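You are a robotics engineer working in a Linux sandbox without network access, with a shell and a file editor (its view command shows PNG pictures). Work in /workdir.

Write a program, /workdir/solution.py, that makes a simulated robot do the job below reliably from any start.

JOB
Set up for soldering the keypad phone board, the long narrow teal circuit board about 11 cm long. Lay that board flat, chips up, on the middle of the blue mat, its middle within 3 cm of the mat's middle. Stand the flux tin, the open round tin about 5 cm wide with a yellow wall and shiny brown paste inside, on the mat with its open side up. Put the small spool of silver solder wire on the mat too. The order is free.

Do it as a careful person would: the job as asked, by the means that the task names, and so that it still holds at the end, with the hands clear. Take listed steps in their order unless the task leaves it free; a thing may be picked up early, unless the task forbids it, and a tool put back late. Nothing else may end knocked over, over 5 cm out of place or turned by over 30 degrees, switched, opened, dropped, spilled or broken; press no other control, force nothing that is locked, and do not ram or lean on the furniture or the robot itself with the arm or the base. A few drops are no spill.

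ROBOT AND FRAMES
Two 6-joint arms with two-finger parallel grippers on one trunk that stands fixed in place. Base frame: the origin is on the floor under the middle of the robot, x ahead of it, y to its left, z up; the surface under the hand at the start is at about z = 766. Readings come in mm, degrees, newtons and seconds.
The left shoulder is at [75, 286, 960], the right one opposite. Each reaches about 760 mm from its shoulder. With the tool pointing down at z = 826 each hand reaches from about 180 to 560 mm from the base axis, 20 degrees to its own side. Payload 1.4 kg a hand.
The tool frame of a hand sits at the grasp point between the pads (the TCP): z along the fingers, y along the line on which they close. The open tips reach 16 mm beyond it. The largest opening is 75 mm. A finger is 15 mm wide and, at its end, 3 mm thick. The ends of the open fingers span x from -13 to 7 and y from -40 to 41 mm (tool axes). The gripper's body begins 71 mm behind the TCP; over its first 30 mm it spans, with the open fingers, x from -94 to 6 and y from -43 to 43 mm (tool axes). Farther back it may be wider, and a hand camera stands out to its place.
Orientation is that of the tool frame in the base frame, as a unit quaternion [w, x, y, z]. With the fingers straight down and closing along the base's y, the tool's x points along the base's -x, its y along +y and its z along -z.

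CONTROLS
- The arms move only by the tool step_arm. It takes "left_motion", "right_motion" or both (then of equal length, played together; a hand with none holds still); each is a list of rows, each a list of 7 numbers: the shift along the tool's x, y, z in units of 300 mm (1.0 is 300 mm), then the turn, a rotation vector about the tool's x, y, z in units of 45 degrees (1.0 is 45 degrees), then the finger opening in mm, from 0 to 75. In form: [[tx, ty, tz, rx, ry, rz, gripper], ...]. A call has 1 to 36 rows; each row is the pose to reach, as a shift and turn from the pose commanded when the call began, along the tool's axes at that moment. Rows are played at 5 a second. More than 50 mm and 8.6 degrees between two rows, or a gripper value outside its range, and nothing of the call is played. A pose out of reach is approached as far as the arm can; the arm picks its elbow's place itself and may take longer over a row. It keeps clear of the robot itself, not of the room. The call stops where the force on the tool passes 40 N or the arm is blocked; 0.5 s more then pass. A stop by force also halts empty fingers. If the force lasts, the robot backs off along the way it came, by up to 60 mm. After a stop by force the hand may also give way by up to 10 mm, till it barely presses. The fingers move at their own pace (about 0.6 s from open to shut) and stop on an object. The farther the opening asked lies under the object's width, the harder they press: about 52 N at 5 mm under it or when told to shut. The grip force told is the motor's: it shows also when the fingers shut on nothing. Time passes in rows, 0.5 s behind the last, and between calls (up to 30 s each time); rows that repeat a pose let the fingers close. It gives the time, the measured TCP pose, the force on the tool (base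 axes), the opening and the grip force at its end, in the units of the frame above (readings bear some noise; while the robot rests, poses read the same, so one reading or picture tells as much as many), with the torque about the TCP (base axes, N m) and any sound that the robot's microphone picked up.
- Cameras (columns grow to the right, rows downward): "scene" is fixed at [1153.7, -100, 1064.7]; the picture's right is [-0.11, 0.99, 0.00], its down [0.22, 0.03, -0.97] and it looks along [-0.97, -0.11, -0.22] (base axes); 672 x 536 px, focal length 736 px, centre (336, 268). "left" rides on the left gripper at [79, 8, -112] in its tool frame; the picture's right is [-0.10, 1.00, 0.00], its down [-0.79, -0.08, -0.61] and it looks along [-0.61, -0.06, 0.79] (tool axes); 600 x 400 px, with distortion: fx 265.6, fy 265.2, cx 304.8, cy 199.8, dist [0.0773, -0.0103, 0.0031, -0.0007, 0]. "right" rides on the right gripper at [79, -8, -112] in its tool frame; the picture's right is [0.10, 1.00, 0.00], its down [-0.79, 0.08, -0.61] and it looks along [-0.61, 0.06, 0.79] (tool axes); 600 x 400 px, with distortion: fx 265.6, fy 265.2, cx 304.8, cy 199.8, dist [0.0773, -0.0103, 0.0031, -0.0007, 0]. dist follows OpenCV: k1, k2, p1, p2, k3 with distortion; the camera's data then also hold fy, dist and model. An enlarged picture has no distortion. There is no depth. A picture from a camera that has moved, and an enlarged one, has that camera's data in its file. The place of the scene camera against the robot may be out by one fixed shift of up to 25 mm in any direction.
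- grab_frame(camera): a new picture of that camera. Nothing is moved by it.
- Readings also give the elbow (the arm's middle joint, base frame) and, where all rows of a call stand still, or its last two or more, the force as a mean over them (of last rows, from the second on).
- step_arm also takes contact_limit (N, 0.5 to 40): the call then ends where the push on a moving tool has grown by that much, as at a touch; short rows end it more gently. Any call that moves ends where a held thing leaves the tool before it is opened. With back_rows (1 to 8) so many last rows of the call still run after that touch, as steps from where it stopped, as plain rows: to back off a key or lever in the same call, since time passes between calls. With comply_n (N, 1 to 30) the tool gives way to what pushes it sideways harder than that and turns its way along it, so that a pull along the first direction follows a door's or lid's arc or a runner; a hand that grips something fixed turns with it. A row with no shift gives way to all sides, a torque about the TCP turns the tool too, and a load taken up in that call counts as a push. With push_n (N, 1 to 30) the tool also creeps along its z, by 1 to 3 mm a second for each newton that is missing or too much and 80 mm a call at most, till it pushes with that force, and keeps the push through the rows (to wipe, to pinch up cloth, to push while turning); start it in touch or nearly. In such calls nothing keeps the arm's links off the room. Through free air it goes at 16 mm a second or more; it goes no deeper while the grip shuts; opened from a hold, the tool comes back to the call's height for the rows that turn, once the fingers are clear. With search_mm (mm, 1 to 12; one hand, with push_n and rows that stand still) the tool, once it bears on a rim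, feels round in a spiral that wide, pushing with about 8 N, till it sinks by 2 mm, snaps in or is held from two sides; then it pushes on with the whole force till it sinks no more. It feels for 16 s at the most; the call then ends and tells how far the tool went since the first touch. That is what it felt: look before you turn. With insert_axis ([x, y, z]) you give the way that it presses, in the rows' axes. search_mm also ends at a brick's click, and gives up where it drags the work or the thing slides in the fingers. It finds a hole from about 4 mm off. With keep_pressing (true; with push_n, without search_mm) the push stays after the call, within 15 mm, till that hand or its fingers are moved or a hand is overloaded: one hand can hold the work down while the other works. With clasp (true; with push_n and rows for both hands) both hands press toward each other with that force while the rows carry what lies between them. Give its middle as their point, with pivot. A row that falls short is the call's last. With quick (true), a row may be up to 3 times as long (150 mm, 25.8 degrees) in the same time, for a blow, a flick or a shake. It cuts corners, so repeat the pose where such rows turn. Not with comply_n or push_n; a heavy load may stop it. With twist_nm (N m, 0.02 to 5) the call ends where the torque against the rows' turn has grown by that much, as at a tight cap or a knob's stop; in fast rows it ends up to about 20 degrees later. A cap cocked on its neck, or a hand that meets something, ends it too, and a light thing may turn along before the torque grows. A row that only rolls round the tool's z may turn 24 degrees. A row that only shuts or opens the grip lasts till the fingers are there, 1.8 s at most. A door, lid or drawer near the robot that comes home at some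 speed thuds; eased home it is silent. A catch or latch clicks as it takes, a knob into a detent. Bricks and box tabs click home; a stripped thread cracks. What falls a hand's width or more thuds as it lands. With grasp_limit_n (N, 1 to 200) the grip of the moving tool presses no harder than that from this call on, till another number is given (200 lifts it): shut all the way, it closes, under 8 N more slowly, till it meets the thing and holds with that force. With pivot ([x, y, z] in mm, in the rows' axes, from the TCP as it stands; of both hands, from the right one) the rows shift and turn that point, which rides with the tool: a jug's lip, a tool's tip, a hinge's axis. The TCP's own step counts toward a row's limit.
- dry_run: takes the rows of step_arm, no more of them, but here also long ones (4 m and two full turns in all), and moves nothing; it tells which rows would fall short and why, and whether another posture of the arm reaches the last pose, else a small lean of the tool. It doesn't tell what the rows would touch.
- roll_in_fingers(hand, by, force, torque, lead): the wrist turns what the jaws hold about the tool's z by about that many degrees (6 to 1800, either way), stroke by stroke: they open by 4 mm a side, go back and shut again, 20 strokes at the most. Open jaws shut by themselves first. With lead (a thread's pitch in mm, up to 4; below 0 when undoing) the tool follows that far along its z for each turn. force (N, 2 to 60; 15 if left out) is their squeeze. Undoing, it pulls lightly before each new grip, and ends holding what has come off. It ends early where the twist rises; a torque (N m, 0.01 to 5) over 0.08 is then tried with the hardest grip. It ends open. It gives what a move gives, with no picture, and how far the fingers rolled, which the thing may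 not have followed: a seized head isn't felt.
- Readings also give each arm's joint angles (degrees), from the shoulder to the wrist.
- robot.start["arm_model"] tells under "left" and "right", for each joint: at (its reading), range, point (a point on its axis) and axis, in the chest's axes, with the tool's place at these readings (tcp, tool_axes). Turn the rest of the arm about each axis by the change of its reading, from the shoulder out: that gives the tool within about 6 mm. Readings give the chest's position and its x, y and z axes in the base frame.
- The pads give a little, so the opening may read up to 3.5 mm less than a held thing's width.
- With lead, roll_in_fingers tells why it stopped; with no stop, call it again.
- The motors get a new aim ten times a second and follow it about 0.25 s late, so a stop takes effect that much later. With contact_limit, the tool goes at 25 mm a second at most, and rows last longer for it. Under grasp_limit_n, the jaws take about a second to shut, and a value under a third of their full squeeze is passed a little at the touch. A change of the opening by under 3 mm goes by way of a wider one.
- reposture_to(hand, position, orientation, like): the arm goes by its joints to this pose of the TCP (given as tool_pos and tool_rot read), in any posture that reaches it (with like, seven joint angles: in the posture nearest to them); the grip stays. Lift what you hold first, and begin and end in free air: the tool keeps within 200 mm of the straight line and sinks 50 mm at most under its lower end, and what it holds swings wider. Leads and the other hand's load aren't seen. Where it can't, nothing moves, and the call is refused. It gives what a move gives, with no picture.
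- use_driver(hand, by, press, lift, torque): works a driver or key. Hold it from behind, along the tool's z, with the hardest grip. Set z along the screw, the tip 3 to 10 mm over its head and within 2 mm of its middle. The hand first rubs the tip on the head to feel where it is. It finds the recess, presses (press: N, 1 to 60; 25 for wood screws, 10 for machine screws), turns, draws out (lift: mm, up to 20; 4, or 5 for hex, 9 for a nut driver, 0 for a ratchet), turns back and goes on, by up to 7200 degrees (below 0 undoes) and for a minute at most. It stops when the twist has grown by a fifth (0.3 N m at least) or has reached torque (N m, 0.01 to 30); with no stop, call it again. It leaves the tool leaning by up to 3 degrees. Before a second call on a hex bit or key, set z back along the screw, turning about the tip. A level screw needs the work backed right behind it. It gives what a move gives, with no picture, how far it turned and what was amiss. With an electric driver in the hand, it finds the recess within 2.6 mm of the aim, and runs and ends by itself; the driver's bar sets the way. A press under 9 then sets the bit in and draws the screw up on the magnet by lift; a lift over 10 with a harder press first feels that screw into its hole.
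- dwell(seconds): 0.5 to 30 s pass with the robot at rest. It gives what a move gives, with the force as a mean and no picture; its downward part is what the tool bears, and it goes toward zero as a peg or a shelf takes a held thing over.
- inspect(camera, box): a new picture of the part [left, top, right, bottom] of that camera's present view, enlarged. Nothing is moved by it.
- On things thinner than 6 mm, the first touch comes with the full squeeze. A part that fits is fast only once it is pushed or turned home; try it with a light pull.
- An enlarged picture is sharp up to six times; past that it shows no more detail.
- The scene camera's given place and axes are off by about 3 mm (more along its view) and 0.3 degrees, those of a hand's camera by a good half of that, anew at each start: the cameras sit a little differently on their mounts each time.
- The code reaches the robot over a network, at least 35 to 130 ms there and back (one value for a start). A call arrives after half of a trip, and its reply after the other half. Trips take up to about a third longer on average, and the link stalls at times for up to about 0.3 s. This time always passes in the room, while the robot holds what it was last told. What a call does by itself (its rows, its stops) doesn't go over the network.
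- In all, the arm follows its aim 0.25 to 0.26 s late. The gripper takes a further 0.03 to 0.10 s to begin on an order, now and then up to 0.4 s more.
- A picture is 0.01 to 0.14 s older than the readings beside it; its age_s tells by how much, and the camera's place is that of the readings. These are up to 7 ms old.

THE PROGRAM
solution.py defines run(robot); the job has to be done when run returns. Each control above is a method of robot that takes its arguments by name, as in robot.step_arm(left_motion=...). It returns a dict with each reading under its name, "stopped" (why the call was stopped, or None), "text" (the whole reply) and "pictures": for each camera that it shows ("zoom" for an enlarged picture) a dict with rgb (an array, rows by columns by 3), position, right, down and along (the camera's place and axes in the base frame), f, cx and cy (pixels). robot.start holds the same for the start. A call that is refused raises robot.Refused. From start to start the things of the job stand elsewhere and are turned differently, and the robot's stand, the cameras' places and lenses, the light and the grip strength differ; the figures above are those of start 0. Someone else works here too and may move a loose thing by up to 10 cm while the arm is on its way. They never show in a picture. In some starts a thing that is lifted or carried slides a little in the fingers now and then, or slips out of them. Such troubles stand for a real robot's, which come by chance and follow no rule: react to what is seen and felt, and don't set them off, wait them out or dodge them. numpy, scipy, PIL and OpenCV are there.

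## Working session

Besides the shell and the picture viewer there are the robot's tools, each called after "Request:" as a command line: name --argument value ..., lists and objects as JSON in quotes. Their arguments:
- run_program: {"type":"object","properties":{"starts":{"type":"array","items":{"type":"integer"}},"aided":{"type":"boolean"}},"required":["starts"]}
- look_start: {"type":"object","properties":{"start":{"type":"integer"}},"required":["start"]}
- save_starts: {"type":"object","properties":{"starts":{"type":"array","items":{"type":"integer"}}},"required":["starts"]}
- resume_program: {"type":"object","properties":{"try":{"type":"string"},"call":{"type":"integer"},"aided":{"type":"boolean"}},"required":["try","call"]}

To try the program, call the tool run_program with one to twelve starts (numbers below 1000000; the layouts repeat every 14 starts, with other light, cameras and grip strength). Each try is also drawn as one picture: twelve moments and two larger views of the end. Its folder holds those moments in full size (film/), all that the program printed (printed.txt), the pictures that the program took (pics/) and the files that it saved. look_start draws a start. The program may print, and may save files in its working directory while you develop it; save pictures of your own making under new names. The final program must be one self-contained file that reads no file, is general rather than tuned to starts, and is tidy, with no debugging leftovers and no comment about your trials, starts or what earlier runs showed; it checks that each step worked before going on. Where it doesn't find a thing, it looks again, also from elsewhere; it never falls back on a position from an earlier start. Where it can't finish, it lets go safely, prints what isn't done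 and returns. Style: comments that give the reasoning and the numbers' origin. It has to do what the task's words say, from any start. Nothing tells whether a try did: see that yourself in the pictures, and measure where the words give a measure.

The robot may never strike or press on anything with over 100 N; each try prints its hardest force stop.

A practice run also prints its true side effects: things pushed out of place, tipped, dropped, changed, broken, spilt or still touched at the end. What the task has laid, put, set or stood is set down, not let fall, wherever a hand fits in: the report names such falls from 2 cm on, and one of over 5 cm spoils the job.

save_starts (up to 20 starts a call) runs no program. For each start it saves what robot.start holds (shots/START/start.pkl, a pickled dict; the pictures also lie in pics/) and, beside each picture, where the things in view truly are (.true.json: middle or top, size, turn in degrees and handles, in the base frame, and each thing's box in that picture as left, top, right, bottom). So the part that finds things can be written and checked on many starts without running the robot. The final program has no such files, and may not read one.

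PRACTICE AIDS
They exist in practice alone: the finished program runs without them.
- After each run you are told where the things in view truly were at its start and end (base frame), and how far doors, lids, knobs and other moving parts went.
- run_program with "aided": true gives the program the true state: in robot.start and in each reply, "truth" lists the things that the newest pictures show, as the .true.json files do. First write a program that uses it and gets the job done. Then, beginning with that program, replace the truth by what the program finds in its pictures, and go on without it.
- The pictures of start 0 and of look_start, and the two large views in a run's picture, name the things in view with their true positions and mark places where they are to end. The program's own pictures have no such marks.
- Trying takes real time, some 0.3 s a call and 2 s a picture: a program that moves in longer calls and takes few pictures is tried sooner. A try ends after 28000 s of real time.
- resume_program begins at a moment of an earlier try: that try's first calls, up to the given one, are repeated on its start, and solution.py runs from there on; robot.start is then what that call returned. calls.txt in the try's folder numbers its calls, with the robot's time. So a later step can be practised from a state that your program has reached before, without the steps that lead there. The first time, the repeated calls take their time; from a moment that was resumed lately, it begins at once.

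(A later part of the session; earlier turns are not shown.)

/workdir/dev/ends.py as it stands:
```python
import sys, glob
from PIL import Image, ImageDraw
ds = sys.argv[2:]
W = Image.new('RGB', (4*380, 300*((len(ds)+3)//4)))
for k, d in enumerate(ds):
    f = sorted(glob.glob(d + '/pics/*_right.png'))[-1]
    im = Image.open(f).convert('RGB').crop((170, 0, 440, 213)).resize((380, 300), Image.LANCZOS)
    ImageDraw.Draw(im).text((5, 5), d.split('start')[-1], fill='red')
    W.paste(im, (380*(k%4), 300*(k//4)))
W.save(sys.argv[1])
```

View /workdir/dev/ends1.png

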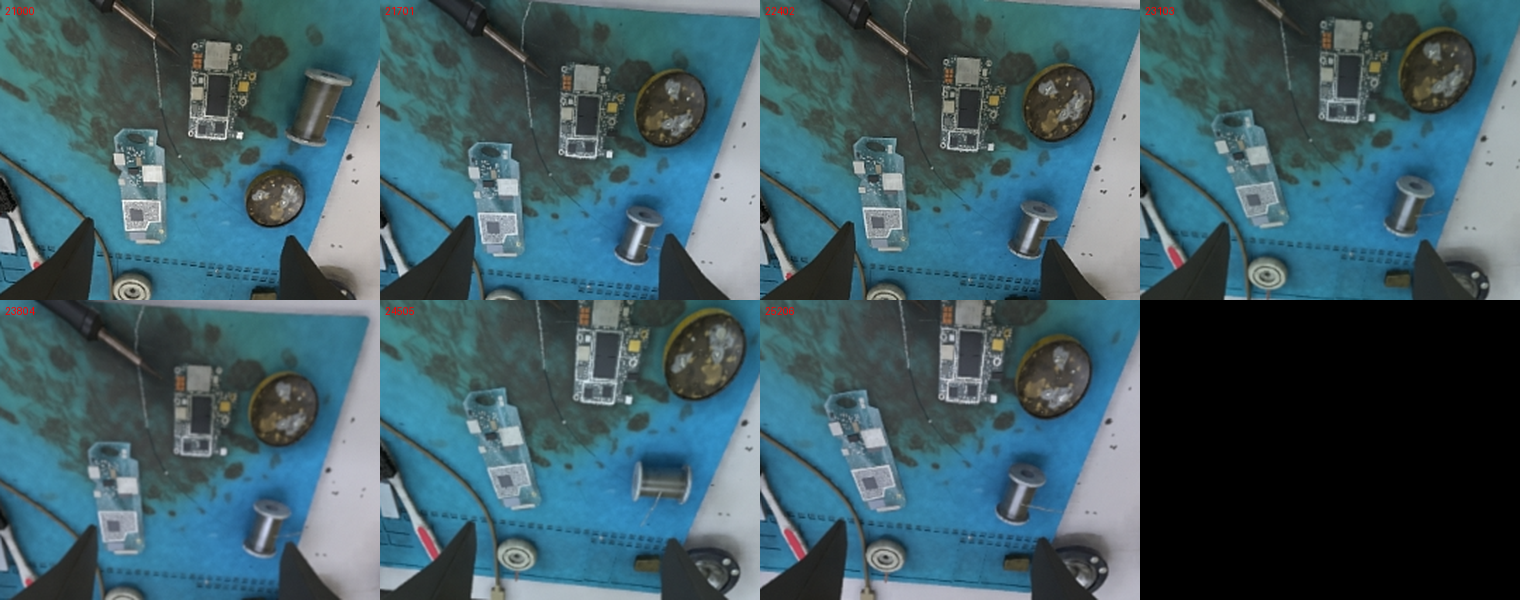

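Request:
run_program --starts '[25907,26608,27309,28010,28711,29412,30113]'

```text
start 25907: the program ran to its end; ended at 258 s after 134 calls; force stops 0; side effects: none; picture: runs/022_start25907/film.png
truly, at the start (base frame, mm): keypad phone board middle [451.0, 22.0, 771.0], turned -90.0 degrees; soldering mat middle [464.0, -78.0, 768.0], turned -83.0 degrees; flux tin middle [333.0, 106.0, 772.0], turned 137.0 degrees; solder spool middle [419.0, 143.0, 781.0], turned -90.0 degrees; hot air wand middle [332.0, 281.0, 902.0], turned -96.0 degrees; red test plug middle [330.0, 232.0, 811.0], turned -99.0 degrees; black test plug middle [321.0, 242.0, 805.0], turned -99.0 degrees; steel spudger middle [448.0, -359.0, 804.0], turned 121.0 degrees; uv torch button middle [470.0, -277.0, 786.0], slid to -0.0 (shut 0.0, open 2.0); gold usb plug middle [426.0, -367.0, 780.0], turned -85.0 degrees; meter range dial middle [374.0, 243.0, 802.0], turned to -0.0 degrees (shut -120.0, open 120.0); round opening pick middle [395.0, -250.0, 770.0], turned -90.0 degrees; blue bit holder middle [396.0, -339.0, 763.0], turned -71.0 degrees; brown usb-c plug middle [445.0, -268.0, 769.0], turned -76.0 degrees; red backing film middle [415.0, -240.0, 770.0], turned -90.0 degrees; green screwdriver middle [447.0, -344.0, 765.0], turned -83.0 degrees
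truly, at the end (base frame, mm): keypad phone board middle [454.0, -79.0, 771.0], turned -70.0 degrees; soldering mat middle [464.0, -78.0, 768.0], turned -83.0 degrees; flux tin middle [355.0, 35.0, 776.0], turned 137.0 degrees; solder spool middle [447.0, 51.0, 784.0], turned -90.0 degrees; shield can middle [374.0, -34.0, 772.0], turned -83.0 degrees; phone main board middle [372.0, -17.0, 771.0], turned -83.0 degrees; sim holder middle [350.0, -26.0, 772.0], turned -83.0 degrees; hot air wand middle [332.0, 281.0, 902.0], turned -96.0 degrees; iron temperature knob middle [301.0, 363.0, 849.0], turned to 0.0 degrees (shut -120.0, open 120.0); soldering iron middle [316.0, -137.0, 776.0], turned -23.0 degrees; air flow knob middle [298.0, 412.0, 849.0], turned to -120.0 degrees (shut -120.0, open 120.0); desoldering braid reel middle [567.0, -62.0, 775.0], turned -90.0 degrees; iron switch middle [304.0, 361.0, 801.0], slid to -0.0 (shut 0.0, open 12.0); brass heat sink middle [540.0, 66.0, 774.0], turned -90.0 degrees; black test plug middle [321.0, 242.0, 805.0], turned -99.0 degrees; red test plug middle [330.0, 232.0, 811.0], turned -99.0 degrees
truly, parts that move: uv torch button slides from 0 (shut) to 2 (open) mm: -0 at the start, -0 to -0 on the way, -0 at the end; meter range dial turns from -120 (shut) to 120 (open) degrees: -0 at the start, -0 to -0 on the way, -0 at the end; iron temperature knob turns from -120 (shut) to 120 (open) degrees: 0 at the start, 0 to 0 on the way, 0 at the end; air flow knob turns from -120 (shut) to 120 (open) degrees: -120 at the start, -120 to -120 on the way, -120 at the end; iron switch slides from 0 (shut) to 12 (open) mm: -0 at the start, -0 to -0 on the way, -0 at the end; hot air switch slides from 0 (shut) to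 12 (open) mm: -0 at the start, -0 to -0 on the way, -0 at the end; meter max button slides from 0 (shut) to 2 (open) mm: -0 at the start, -0 to -0 on the way, -0 at the end; meter hold button slides from 0 (shut) to 2 (open) mm: -0 at the start, -0 to -0 on the way, -0 at the end
Done: the board lies on the mat's middle; the tin and the spool are on the mat.

start 26608: the program ran to its end; ended at 265 s after 137 calls; force stops 0; side effects: none; picture: runs/022_start26608/film.png
truly, at the start (base frame, mm): keypad phone board middle [501.0, -78.0, 771.0], turned -90.0 degrees; soldering mat middle [514.0, -178.0, 768.0], turned -83.0 degrees; flux tin middle [349.0, 12.0, 772.0], turned -3.0 degrees; solder spool middle [469.0, 43.0, 781.0], turned -90.0 degrees; hot air wand middle [382.0, 181.0, 902.0], turned -96.0 degrees; red test plug middle [380.0, 132.0, 811.0], turned -99.0 degrees; black test plug middle [371.0, 142.0, 805.0], turned -99.0 degrees; iron temperature knob middle [351.0, 262.0, 849.0], turned to 0.0 degrees (shut -120.0, open 120.0); soldering iron middle [367.0, -237.0, 776.0], turned -23.0 degrees; sim holder middle [400.0, -126.0, 772.0], turned -83.0 degrees; meter range dial middle [424.0, 143.0, 802.0], turned to -0.0 degrees (shut -120.0, open 120.0); shield can middle [424.0, -134.0, 772.0], turned -83.0 degrees; phone main board middle [422.0, -118.0, 771.0], turned -83.0 degrees; meter max button middle [458.0, 112.0, 802.0], slid to -0.0 (shut 0.0, open 2.0); iron switch middle [354.0, 261.0, 801.0], slid to -0.0 (shut 0.0, open 12.0); air flow knob middle [348.0, 312.0, 849.0], turned to -120.0 degrees (shut -120.0, open 120.0)
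truly, at the end (base frame, mm): keypad phone board middle [506.0, -176.0, 771.0], turned -79.0 degrees; soldering mat middle [514.0, -178.0, 768.0], turned -83.0 degrees; flux tin middle [492.0, -61.0, 776.0], turned -4.0 degrees; solder spool middle [416.0, -57.0, 784.0], turned -90.0 degrees; shield can middle [424.0, -134.0, 772.0], turned -83.0 degrees; phone main board middle [422.0, -117.0, 771.0], turned -83.0 degrees; sim holder middle [400.0, -126.0, 772.0], turned -83.0 degrees; soldering iron middle [367.0, -237.0, 776.0], turned -23.0 degrees; air flow knob middle [348.0, 312.0, 849.0], turned to -120.0 degrees (shut -120.0, open 120.0); hot air temperature knob middle [343.0, 362.0, 849.0], turned to -120.0 degrees (shut -120.0, open 120.0); iron temperature knob middle [351.0, 262.0, 849.0], turned to 0.0 degrees (shut -120.0, open 120.0); desoldering braid reel middle [617.0, -162.0, 775.0], turned -90.0 degrees; brass heat sink middle [590.0, -34.0, 774.0], turned -90.0 degrees; hot air wand middle [382.0, 181.0, 902.0], turned -96.0 degrees; cleaning toothbrush middle [585.0, -254.0, 777.0], turned -73.0 degrees; speaker driver middle [589.0, 17.0, 778.0], turned -90.0 degrees
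truly, parts that move: iron temperature knob turns from -120 (shut) to 120 (open) degrees: 0 at the start, 0 to 0 on the way, 0 at the end; meter range dial turns from -120 (shut) to 120 (open) degrees: -0 at the start, -0 to -0 on the way, -0 at the end; meter max button slides from 0 (shut) to 2 (open) mm: -0 at the start, -0 to -0 on the way, -0 at the end; iron switch slides from 0 (shut) to 12 (open) mm: -0 at the start, -0 to -0 on the way, -0 at the end; air flow knob turns from -120 (shut) to 120 (open) degrees: -120 at the start, -120 to -120 on the way, -120 at the end; hot air switch slides from 0 (shut) to 12 (open) mm: -0 at the start, -0 to -0 on the way, -0 at the end; hot air temperature knob turns from -120 (shut) to 120 (open) degrees: -120 at the start, -120 to -120 on the way, -120 at the end; uv torch button slides from 0 (shut) to 2 (open) mm: -0 at the start, -0 to -0 on the way, -0 at the end
Done: the board lies on the mat's middle; the tin and the spool are on the mat.

start 27309: the program ran to its end; ended at 258 s after 132 calls; force stops 0; side effects: none; picture: runs/022_start27309/film.png
truly, at the start (base frame, mm): keypad phone board middle [451.0, -78.0, 771.0], turned -90.0 degrees; soldering mat middle [464.0, -178.0, 768.0], turned -83.0 degrees; flux tin middle [307.0, 0.0, 772.0], turned -75.0 degrees; solder spool middle [419.0, 43.0, 781.0], turned -90.0 degrees; hot air wand middle [332.0, 181.0, 902.0], turned -96.0 degrees; soldering iron middle [317.0, -237.0, 776.0], turned -23.0 degrees; red test plug middle [330.0, 132.0, 811.0], turned -99.0 degrees; dirty usb cable middle [403.0, -317.0, 771.0]; black test plug middle [321.0, 142.0, 805.0], turned -99.0 degrees; red backing film middle [415.0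, -340.0, 770.0], turned -90.0 degrees; round opening pick middle [395.0, -350.0, 770.0], turned -90.0 degrees; shield can middle [374.0, -134.0, 772.0], turned -83.0 degrees; sim holder middle [350.0, -126.0, 772.0], turned -83.0 degrees; phone main board middle [372.0, -117.0, 771.0], turned -83.0 degrees; meter range dial middle [374.0, 143.0, 802.0], turned to -0.0 degrees (shut -120.0, open 120.0); brown usb-c plug middle [445.0, -368.0, 769.0], turned -76.0 degrees
truly, at the end (base frame, mm): keypad phone board middle [455.0, -175.0, 771.0], turned -50.0 degrees; soldering mat middle [464.0, -178.0, 768.0], turned -83.0 degrees; flux tin middle [356.0, -66.0, 776.0], turned -106.0 degrees; solder spool middle [449.0, -47.0, 784.0], turned -90.0 degrees; shield can middle [374.0, -134.0, 772.0], turned -83.0 degrees; phone main board middle [372.0, -117.0, 771.0], turned -83.0 degrees; sim holder middle [350.0, -126.0, 772.0], turned -83.0 degrees; air flow knob middle [298.0, 312.0, 849.0], turned to -120.0 degrees (shut -120.0, open 120.0); hot air temperature knob middle [293.0, 362.0, 849.0], turned to -120.0 degrees (shut -120.0, open 120.0); iron temperature knob middle [301.0, 262.0, 849.0], turned to 0.0 degrees (shut -120.0, open 120.0); soldering iron middle [316.0, -237.0, 776.0], turned -23.0 degrees; hot air wand middle [332.0, 181.0, 902.0], turned -96.0 degrees; hot air switch middle [301.0, 305.0, 801.0], slid to -0.0 (shut 0.0, open 12.0); iron switch middle [304.0, 261.0, 801.0], slid to -0.0 (shut 0.0, open 12.0); desoldering braid reel middle [567.0, -162.0, 775.0], turned -90.0 degrees; brass heat sink middle [540.0, -34.0, 774.0], turned -90.0 degrees
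truly, parts that move: meter range dial turns from -120 (shut) to 120 (open) degrees: -0 at the start, -0 to -0 on the way, -0 at the end; uv torch button slides from 0 (shut) to 2 (open) mm: -0 at the start, -0 to -0 on the way, -0 at the end; iron temperature knob turns from -120 (shut) to 120 (open) degrees: 0 at the start, 0 to 0 on the way, 0 at the end; air flow knob turns from -120 (shut) to 120 (open) degrees: -120 at the start, -120 to -120 on the way, -120 at the end; hot air temperature knob turns from -120 (shut) to 120 (open) degrees: -120 at the start, -120 to -120 on the way, -120 at the end; hot air switch slides from 0 (shut) to 12 (open) mm: -0 at the start, -0 to -0 on the way, -0 at the end; iron switch slides from 0 (shut) to 12 (open) mm: -0 at the start, -0 to -0 on the way, -0 at the end; meter max button slides from 0 (shut) to 2 (open) mm: -0 at the start, -0 to -0 on the way, -0 at the end
Done: the board lies on the mat's middle; the tin and the spool are on the mat.

start 28010: the program ran to its end; ended at 260 s after 133 calls; force stops 0; side effects: none; picture: runs/022_start28010/film.png
truly, at the start (base frame, mm): keypad phone board middle [501.0, -28.0, 771.0], turned -90.0 degrees; soldering mat middle [514.0, -128.0, 768.0], turned -83.0 degrees; flux tin middle [389.0, 60.0, 772.0], turned 152.0 degrees; solder spool middle [469.0, 93.0, 781.0], turned -90.0 degrees; hot air wand middle [382.0, 231.0, 902.0], turned -96.0 degrees; red test plug middle [381.0, 182.0, 811.0], turned -99.0 degrees; black test plug middle [371.0, 192.0, 805.0], turned -99.0 degrees; iron temperature knob middle [351.0, 312.0, 849.0], turned to 0.0 degrees (shut -120.0, open 120.0); meter range dial middle [424.0, 193.0, 802.0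], turned to -0.0 degrees (shut -120.0, open 120.0); meter max button middle [458.0, 162.0, 802.0], slid to -0.0 (shut 0.0, open 2.0); meter hold button middle [466.0, 213.0, 798.0], slid to -0.0 (shut 0.0, open 2.0); soldering iron middle [367.0, -187.0, 776.0], turned -23.0 degrees; iron switch middle [354.0, 311.0, 801.0], slid to -0.0 (shut 0.0, open 12.0); multimeter middle [457.0, 186.0, 781.0], turned -99.0 degrees; sim holder middle [400.0, -76.0, 772.0], turned -83.0 degrees; air flow knob middle [348.0, 362.0, 849.0], turned to -120.0 degrees (shut -120.0, open 120.0)
truly, at the end (base frame, mm): keypad phone board middle [506.0, -125.0, 771.0], turned -69.0 degrees; soldering mat middle [514.0, -128.0, 768.0], turned -83.0 degrees; flux tin middle [416.0, -10.0, 776.0], turned 153.0 degrees; solder spool middle [502.0, -1.0, 784.0], turned -89.0 degrees; shield can middle [424.0, -84.0, 772.0], turned -83.0 degrees; phone main board middle [422.0, -67.0, 771.0], turned -83.0 degrees; sim holder middle [401.0, -76.0, 772.0], turned -83.0 degrees; soldering iron middle [366.0, -187.0, 776.0], turned -23.0 degrees; iron temperature knob middle [351.0, 312.0, 849.0], turned to 0.0 degrees (shut -120.0, open 120.0); air flow knob middle [348.0, 362.0, 849.0], turned to -120.0 degrees (shut -120.0, open 120.0); hot air wand middle [382.0, 231.0, 902.0], turned -96.0 degrees; desoldering braid reel middle [618.0, -112.0, 775.0], turned -90.0 degrees; brass heat sink middle [590.0, 16.0, 774.0], turned -90.0 degrees; hot air temperature knob middle [343.0, 412.0, 849.0], turned to -120.0 degrees (shut -120.0, open 120.0); cleaning toothbrush middle [585.0, -204.0, 777.0], turned -73.0 degrees; dirty usb cable middle [454.0, -267.0, 771.0]
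truly, parts that move: iron temperature knob turns from -120 (shut) to 120 (open) degrees: 0 at the start, 0 to 0 on the way, 0 at the end; meter range dial turns from -120 (shut) to 120 (open) degrees: -0 at the start, -0 to -0 on the way, -0 at the end; meter max button slides from 0 (shut) to 2 (open) mm: -0 at the start, -0 to -0 on the way, -0 at the end; meter hold button slides from 0 (shut) to 2 (open) mm: -0 at the start, -0 to -0 on the way, -0 at the end; iron switch slides from 0 (shut) to 12 (open) mm: -0 at the start, -0 to -0 on the way, -0 at the end; air flow knob turns from -120 (shut) to 120 (open) degrees: -120 at the start, -120 to -120 on the way, -120 at the end; hot air temperature knob turns from -120 (shut) to 120 (open) degrees: -120 at the start, -120 to -120 on the way, -120 at the end; hot air switch slides from 0 (shut) to 12 (open) mm: -0 at the start, -0 to -0 on the way, -0 at the end
Done: the board lies on the mat's middle; the tin and the spool are on the mat.

start 28711: the program ran to its end; ended at 248 s after 128 calls; force stops 0; side effects: none; picture: runs/022_start28711/film.png
truly, at the start (base frame, mm): keypad phone board middle [451.0, -78.0, 771.0], turned -90.0 degrees; soldering mat middle [464.0, -178.0, 768.0], turned -83.0 degrees; flux tin middle [309.0, 7.0, 772.0], turned -25.0 degrees; solder spool middle [451.0, 32.0, 781.0], turned 174.0 degrees; hot air wand middle [332.0, 181.0, 902.0], turned -96.0 degrees; red test plug middle [330.0, 132.0, 811.0], turned -99.0 degrees; black test plug middle [321.0, 142.0, 805.0], turned -99.0 degrees; shield can middle [374.0, -134.0, 772.0], turned -83.0 degrees; sim holder middle [350.0, -126.0, 772.0], turned -83.0 degrees; soldering iron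 middle [317.0, -237.0, 776.0], turned -23.0 degrees; phone main board middle [372.0, -117.0, 771.0], turned -83.0 degrees; meter range dial middle [374.0, 143.0, 802.0], turned to -0.0 degrees (shut -120.0, open 120.0); meter max button middle [408.0, 112.0, 802.0], slid to -0.0 (shut 0.0, open 2.0); dirty usb cable middle [403.0, -317.0, 771.0]; iron temperature knob middle [301.0, 262.0, 849.0], turned to 0.0 degrees (shut -120.0, open 120.0); multimeter middle [407.0, 136.0, 781.0], turned -99.0 degrees
truly, at the end (base frame, mm): keypad phone board middle [453.0, -174.0, 771.0], turned -50.0 degrees; soldering mat middle [464.0, -178.0, 768.0], turned -83.0 degrees; flux tin middle [356.0, -64.0, 776.0], turned -54.0 degrees; solder spool middle [477.0, -58.0, 779.0], turned 173.0 degrees; shield can middle [374.0, -134.0, 772.0], turned -83.0 degrees; phone main board middle [372.0, -117.0, 771.0], turned -83.0 degrees; sim holder middle [350.0, -126.0, 772.0], turned -83.0 degrees; air flow knob middle [298.0, 312.0, 849.0], turned to -120.0 degrees (shut -120.0, open 120.0); iron temperature knob middle [301.0, 262.0, 849.0], turned to 0.0 degrees (shut -120.0, open 120.0); soldering iron middle [316.0, -237.0, 776.0], turned -23.0 degrees; hot air wand middle [332.0, 181.0, 902.0], turned -96.0 degrees; hot air switch middle [301.0, 305.0, 801.0], slid to -0.0 (shut 0.0, open 12.0); desoldering braid reel middle [567.0, -162.0, 775.0], turned -90.0 degrees; iron switch middle [304.0, 261.0, 801.0], slid to -0.0 (shut 0.0, open 12.0); brass heat sink middle [540.0, -34.0, 774.0], turned -90.0 degrees; cleaning toothbrush middle [535.0, -254.0, 777.0], turned -73.0 degrees
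truly, parts that move: meter range dial turns from -120 (shut) to 120 (open) degrees: -0 at the start, -0 to -0 on the way, -0 at the end; meter max button slides from 0 (shut) to 2 (open) mm: -0 at the start, -0 to -0 on the way, -0 at the end; iron temperature knob turns from -120 (shut) to 120 (open) degrees: 0 at the start, 0 to 0 on the way, 0 at the end; air flow knob turns from -120 (shut) to 120 (open) degrees: -120 at the start, -120 to -120 on the way, -120 at the end; hot air switch slides from 0 (shut) to 12 (open) mm: -0 at the start, -0 to -0 on the way, -0 at the end; iron switch slides from 0 (shut) to 12 (open) mm: -0 at the start, -0 to -0 on the way, -0 at the end; uv torch button slides from 0 (shut) to 2 (open) mm: -0 at the start, -0 to -0 on the way, -0 at the end; meter hold button slides from 0 (shut) to 2 (open) mm: -0 at the start, -0 to -0 on the way, -0 at the end
Done: the board lies on the mat's middle; the tin and the spool are on the mat.

start 29412: the program ran to its end; ended at 258 s after 129 calls; force stops 0; side effects: none; picture: runs/022_start29412/film.png
truly, at the start (base frame, mm): keypad phone board middle [451.0, -78.0, 771.0], turned -90.0 degrees; soldering mat middle [464.0, -178.0, 768.0], turned -83.0 degrees; flux tin middle [303.0, 5.0, 772.0], turned 173.0 degrees; solder spool middle [419.0, 43.0, 781.0], turned -90.0 degrees; hot air wand middle [332.0, 181.0, 902.0], turned -96.0 degrees; red test plug middle [330.0, 132.0, 811.0], turned -99.0 degrees; black test plug middle [321.0, 142.0, 805.0], turned -99.0 degrees; meter range dial middle [374.0, 143.0, 802.0], turned to -0.0 degrees (shut -120.0, open 120.0); meter max button middle [408.0, 112.0, 802.0], slid to -0.0 (shut 0.0, open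 2.0); dirty usb cable middle [403.0, -317.0, 771.0]; iron temperature knob middle [301.0, 262.0, 849.0], turned to 0.0 degrees (shut -120.0, open 120.0); soldering iron middle [317.0, -237.0, 776.0], turned -23.0 degrees; meter hold button middle [416.0, 163.0, 798.0], slid to -0.0 (shut 0.0, open 2.0); red backing film middle [415.0, -340.0, 770.0], turned -90.0 degrees; multimeter middle [407.0, 136.0, 781.0], turned -99.0 degrees; round opening pick middle [395.0, -350.0, 770.0], turned -90.0 degrees
truly, at the end (base frame, mm): keypad phone board middle [456.0, -173.0, 771.0], turned -80.0 degrees; soldering mat middle [464.0, -177.0, 768.0], turned -83.0 degrees; flux tin middle [357.0, -64.0, 776.0], turned 114.0 degrees; solder spool middle [453.0, -44.0, 784.0], turned -90.0 degrees; shield can middle [374.0, -134.0, 772.0], turned -83.0 degrees; phone main board middle [372.0, -117.0, 771.0], turned -83.0 degrees; sim holder middle [350.0, -126.0, 772.0], turned -83.0 degrees; air flow knob middle [298.0, 312.0, 849.0], turned to -120.0 degrees (shut -120.0, open 120.0); iron temperature knob middle [301.0, 262.0, 849.0], turned to 0.0 degrees (shut -120.0, open 120.0); soldering iron middle [316.0, -237.0, 776.0], turned -23.0 degrees; hot air wand middle [332.0, 181.0, 902.0], turned -96.0 degrees; desoldering braid reel middle [567.0, -162.0, 775.0], turned -90.0 degrees; hot air switch middle [301.0, 305.0, 801.0], slid to -0.0 (shut 0.0, open 12.0); brass heat sink middle [540.0, -34.0, 774.0], turned -90.0 degrees; iron switch middle [304.0, 261.0, 801.0], slid to -0.0 (shut 0.0, open 12.0); cleaning toothbrush middle [535.0, -254.0, 777.0], turned -73.0 degrees
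truly, parts that move: meter range dial turns from -120 (shut) to 120 (open) degrees: -0 at the start, -0 to -0 on the way, -0 at the end; meter max button slides from 0 (shut) to 2 (open) mm: -0 at the start, -0 to -0 on the way, -0 at the end; iron temperature knob turns from -120 (shut) to 120 (open) degrees: 0 at the start, 0 to 0 on the way, 0 at the end; meter hold button slides from 0 (shut) to 2 (open) mm: -0 at the start, -0 to -0 on the way, -0 at the end; uv torch button slides from 0 (shut) to 2 (open) mm: -0 at the start, -0 to -0 on the way, -0 at the end; air flow knob turns from -120 (shut) to 120 (open) degrees: -120 at the start, -120 to -120 on the way, -120 at the end; hot air switch slides from 0 (shut) to 12 (open) mm: -0 at the start, -0 to -0 on the way, -0 at the end; iron switch slides from 0 (shut) to 12 (open) mm: -0 at the start, -0 to -0 on the way, -0 at the end
Done: the board lies on the mat's middle; the tin and the spool are on the mat.

start 30113: the program ran to its end; ended at 247 s after 127 calls; force stops 0; side effects: none; picture: runs/022_start30113/film.png
truly, at the start (base frame, mm): keypad phone board middle [451.0, -78.0, 771.0], turned -90.0 degrees; soldering mat middle [464.0, -178.0, 768.0], turned -83.0 degrees; flux tin middle [337.0, 9.0, 772.0], turned -166.0 degrees; solder spool middle [419.0, 43.0, 781.0], turned -90.0 degrees; hot air wand middle [332.0, 181.0, 902.0], turned -96.0 degrees; red test plug middle [330.0, 132.0, 811.0], turned -99.0 degrees; black test plug middle [321.0, 142.0, 805.0], turned -99.0 degrees; meter range dial middle [374.0, 143.0, 802.0], turned to -0.0 degrees (shut -120.0, open 120.0); iron temperature knob middle [301.0, 262.0, 849.0], turned to 0.0 degrees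 (shut -120.0, open 120.0); meter max button middle [408.0, 112.0, 802.0], slid to -0.0 (shut 0.0, open 2.0); sim holder middle [350.0, -126.0, 772.0], turned -83.0 degrees; shield can middle [374.0, -134.0, 772.0], turned -83.0 degrees; phone main board middle [372.0, -117.0, 771.0], turned -83.0 degrees; soldering iron middle [317.0, -237.0, 776.0], turned -23.0 degrees; multimeter middle [407.0, 136.0, 781.0], turned -99.0 degrees; meter hold button middle [416.0, 163.0, 798.0], slid to -0.0 (shut 0.0, open 2.0)
truly, at the end (base frame, mm): keypad phone board middle [454.0, -172.0, 771.0], turned -80.0 degrees; soldering mat middle [464.0, -178.0, 768.0], turned -83.0 degrees; flux tin middle [362.0, -61.0, 776.0], turned -167.0 degrees; solder spool middle [445.0, -47.0, 784.0], turned -90.0 degrees; shield can middle [374.0, -134.0, 772.0], turned -83.0 degrees; phone main board middle [372.0, -117.0, 771.0], turned -83.0 degrees; sim holder middle [350.0, -126.0, 772.0], turned -83.0 degrees; air flow knob middle [298.0, 312.0, 849.0], turned to -120.0 degrees (shut -120.0, open 120.0); iron temperature knob middle [301.0, 262.0, 849.0], turned to 0.0 degrees (shut -120.0, open 120.0); soldering iron middle [316.0, -237.0, 776.0], turned -23.0 degrees; hot air wand middle [332.0, 181.0, 902.0], turned -96.0 degrees; hot air switch middle [301.0, 305.0, 801.0], slid to -0.0 (shut 0.0, open 12.0); desoldering braid reel middle [567.0, -162.0, 775.0], turned -90.0 degrees; iron switch middle [304.0, 261.0, 801.0], slid to -0.0 (shut 0.0, open 12.0); brass heat sink middle [540.0, -34.0, 774.0], turned -90.0 degrees; cleaning toothbrush middle [535.0, -254.0, 777.0], turned -73.0 degrees
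truly, parts that move: meter range dial turns from -120 (shut) to 120 (open) degrees: -0 at the start, -0 to -0 on the way, -0 at the end; iron temperature knob turns from -120 (shut) to 120 (open) degrees: 0 at the start, 0 to 0 on the way, 0 at the end; meter max button slides from 0 (shut) to 2 (open) mm: -0 at the start, -0 to -0 on the way, -0 at the end; meter hold button slides from 0 (shut) to 2 (open) mm: -0 at the start, -0 to -0 on the way, -0 at the end; iron switch slides from 0 (shut) to 12 (open) mm: -0 at the start, -0 to -0 on the way, -0 at the end; air flow knob turns from -120 (shut) to 120 (open) degrees: -120 at the start, -120 to -120 on the way, -120 at the end; hot air switch slides from 0 (shut) to 12 (open) mm: -0 at the start, -0 to -0 on the way, -0 at the end; uv torch button slides from 0 (shut) to 2 (open) mm: -0 at the start, -0 to -0 on the way, -0 at the end
Done: the board lies on the mat's middle; the tin and the spool are on the mat.
```

```bash
cd /workdir; python dev/ends.py dev/ends2.png runs/022_start*; md5sum solution.py runs/022_start30113/solution.py runs/021_start21000/solution.py; grep -n -i -E 'DBG|SAVE|open\(|pickle|truth|start [0-9]|trial' solution.py; python - <<'E'
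import numpy as np
b=[(454,-164,464,-178),(453,-126,464,-128),(454,-124,464,-128),(507,-180,514,-178),(452,-125,464,-128),(506,-129,514,-127),(508,-131,514,-128),(454,-79,464,-78),(506,-176,514,-178),(455,-175,464,-178),(506,-125,514,-128),(453,-174,464,-178),(456,-173,464,-177),(454,-172,464,-178)]
b=np.array(b); print(np.hypot(*(b[:,:2]-b[:,2:]).T).round(1))
E
```

```text
6162547bb45d5f8887399a9471197a2d  solution.py
6162547bb45d5f8887399a9471197a2d  runs/022_start30113/solution.py
6162547bb45d5f8887399a9471197a2d  runs/021_start21000/solution.py
[17.2 11.2 10.8  7.3 12.4  8.2  6.7 10.   8.2  9.5  8.5 11.7  8.9 11.7]
```

View /workdir/dev/ends2.png

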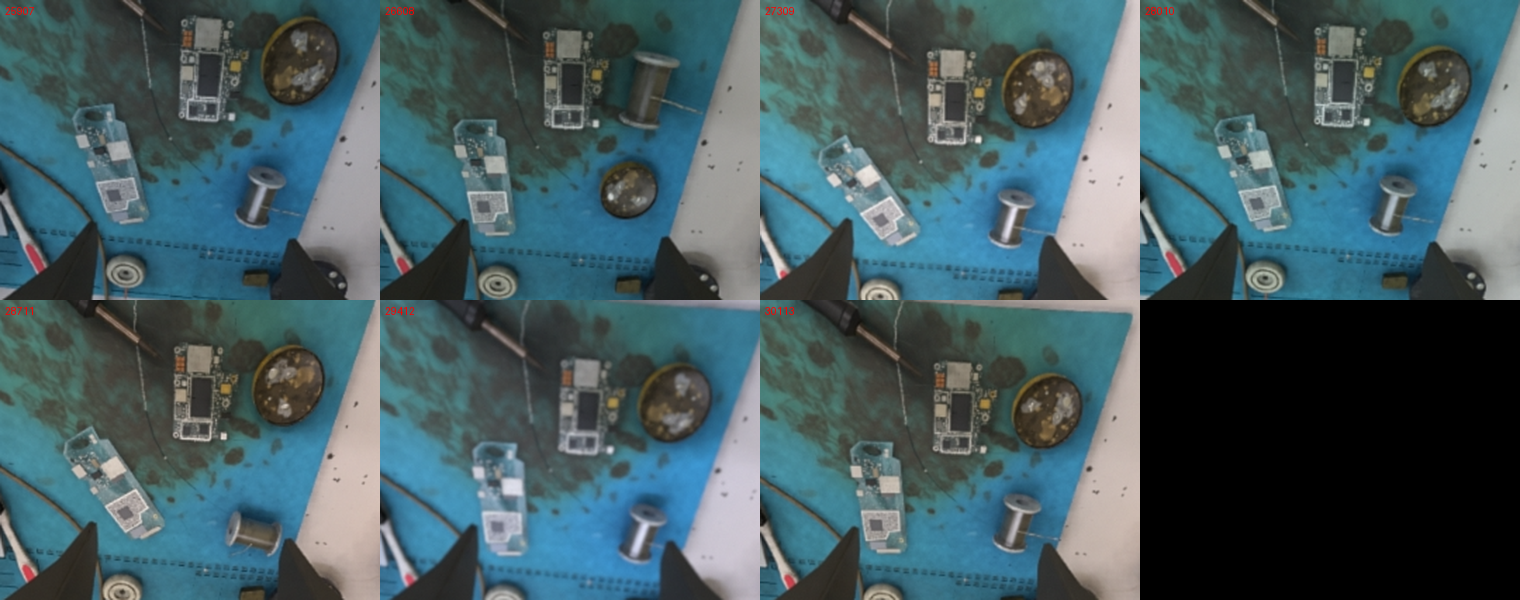

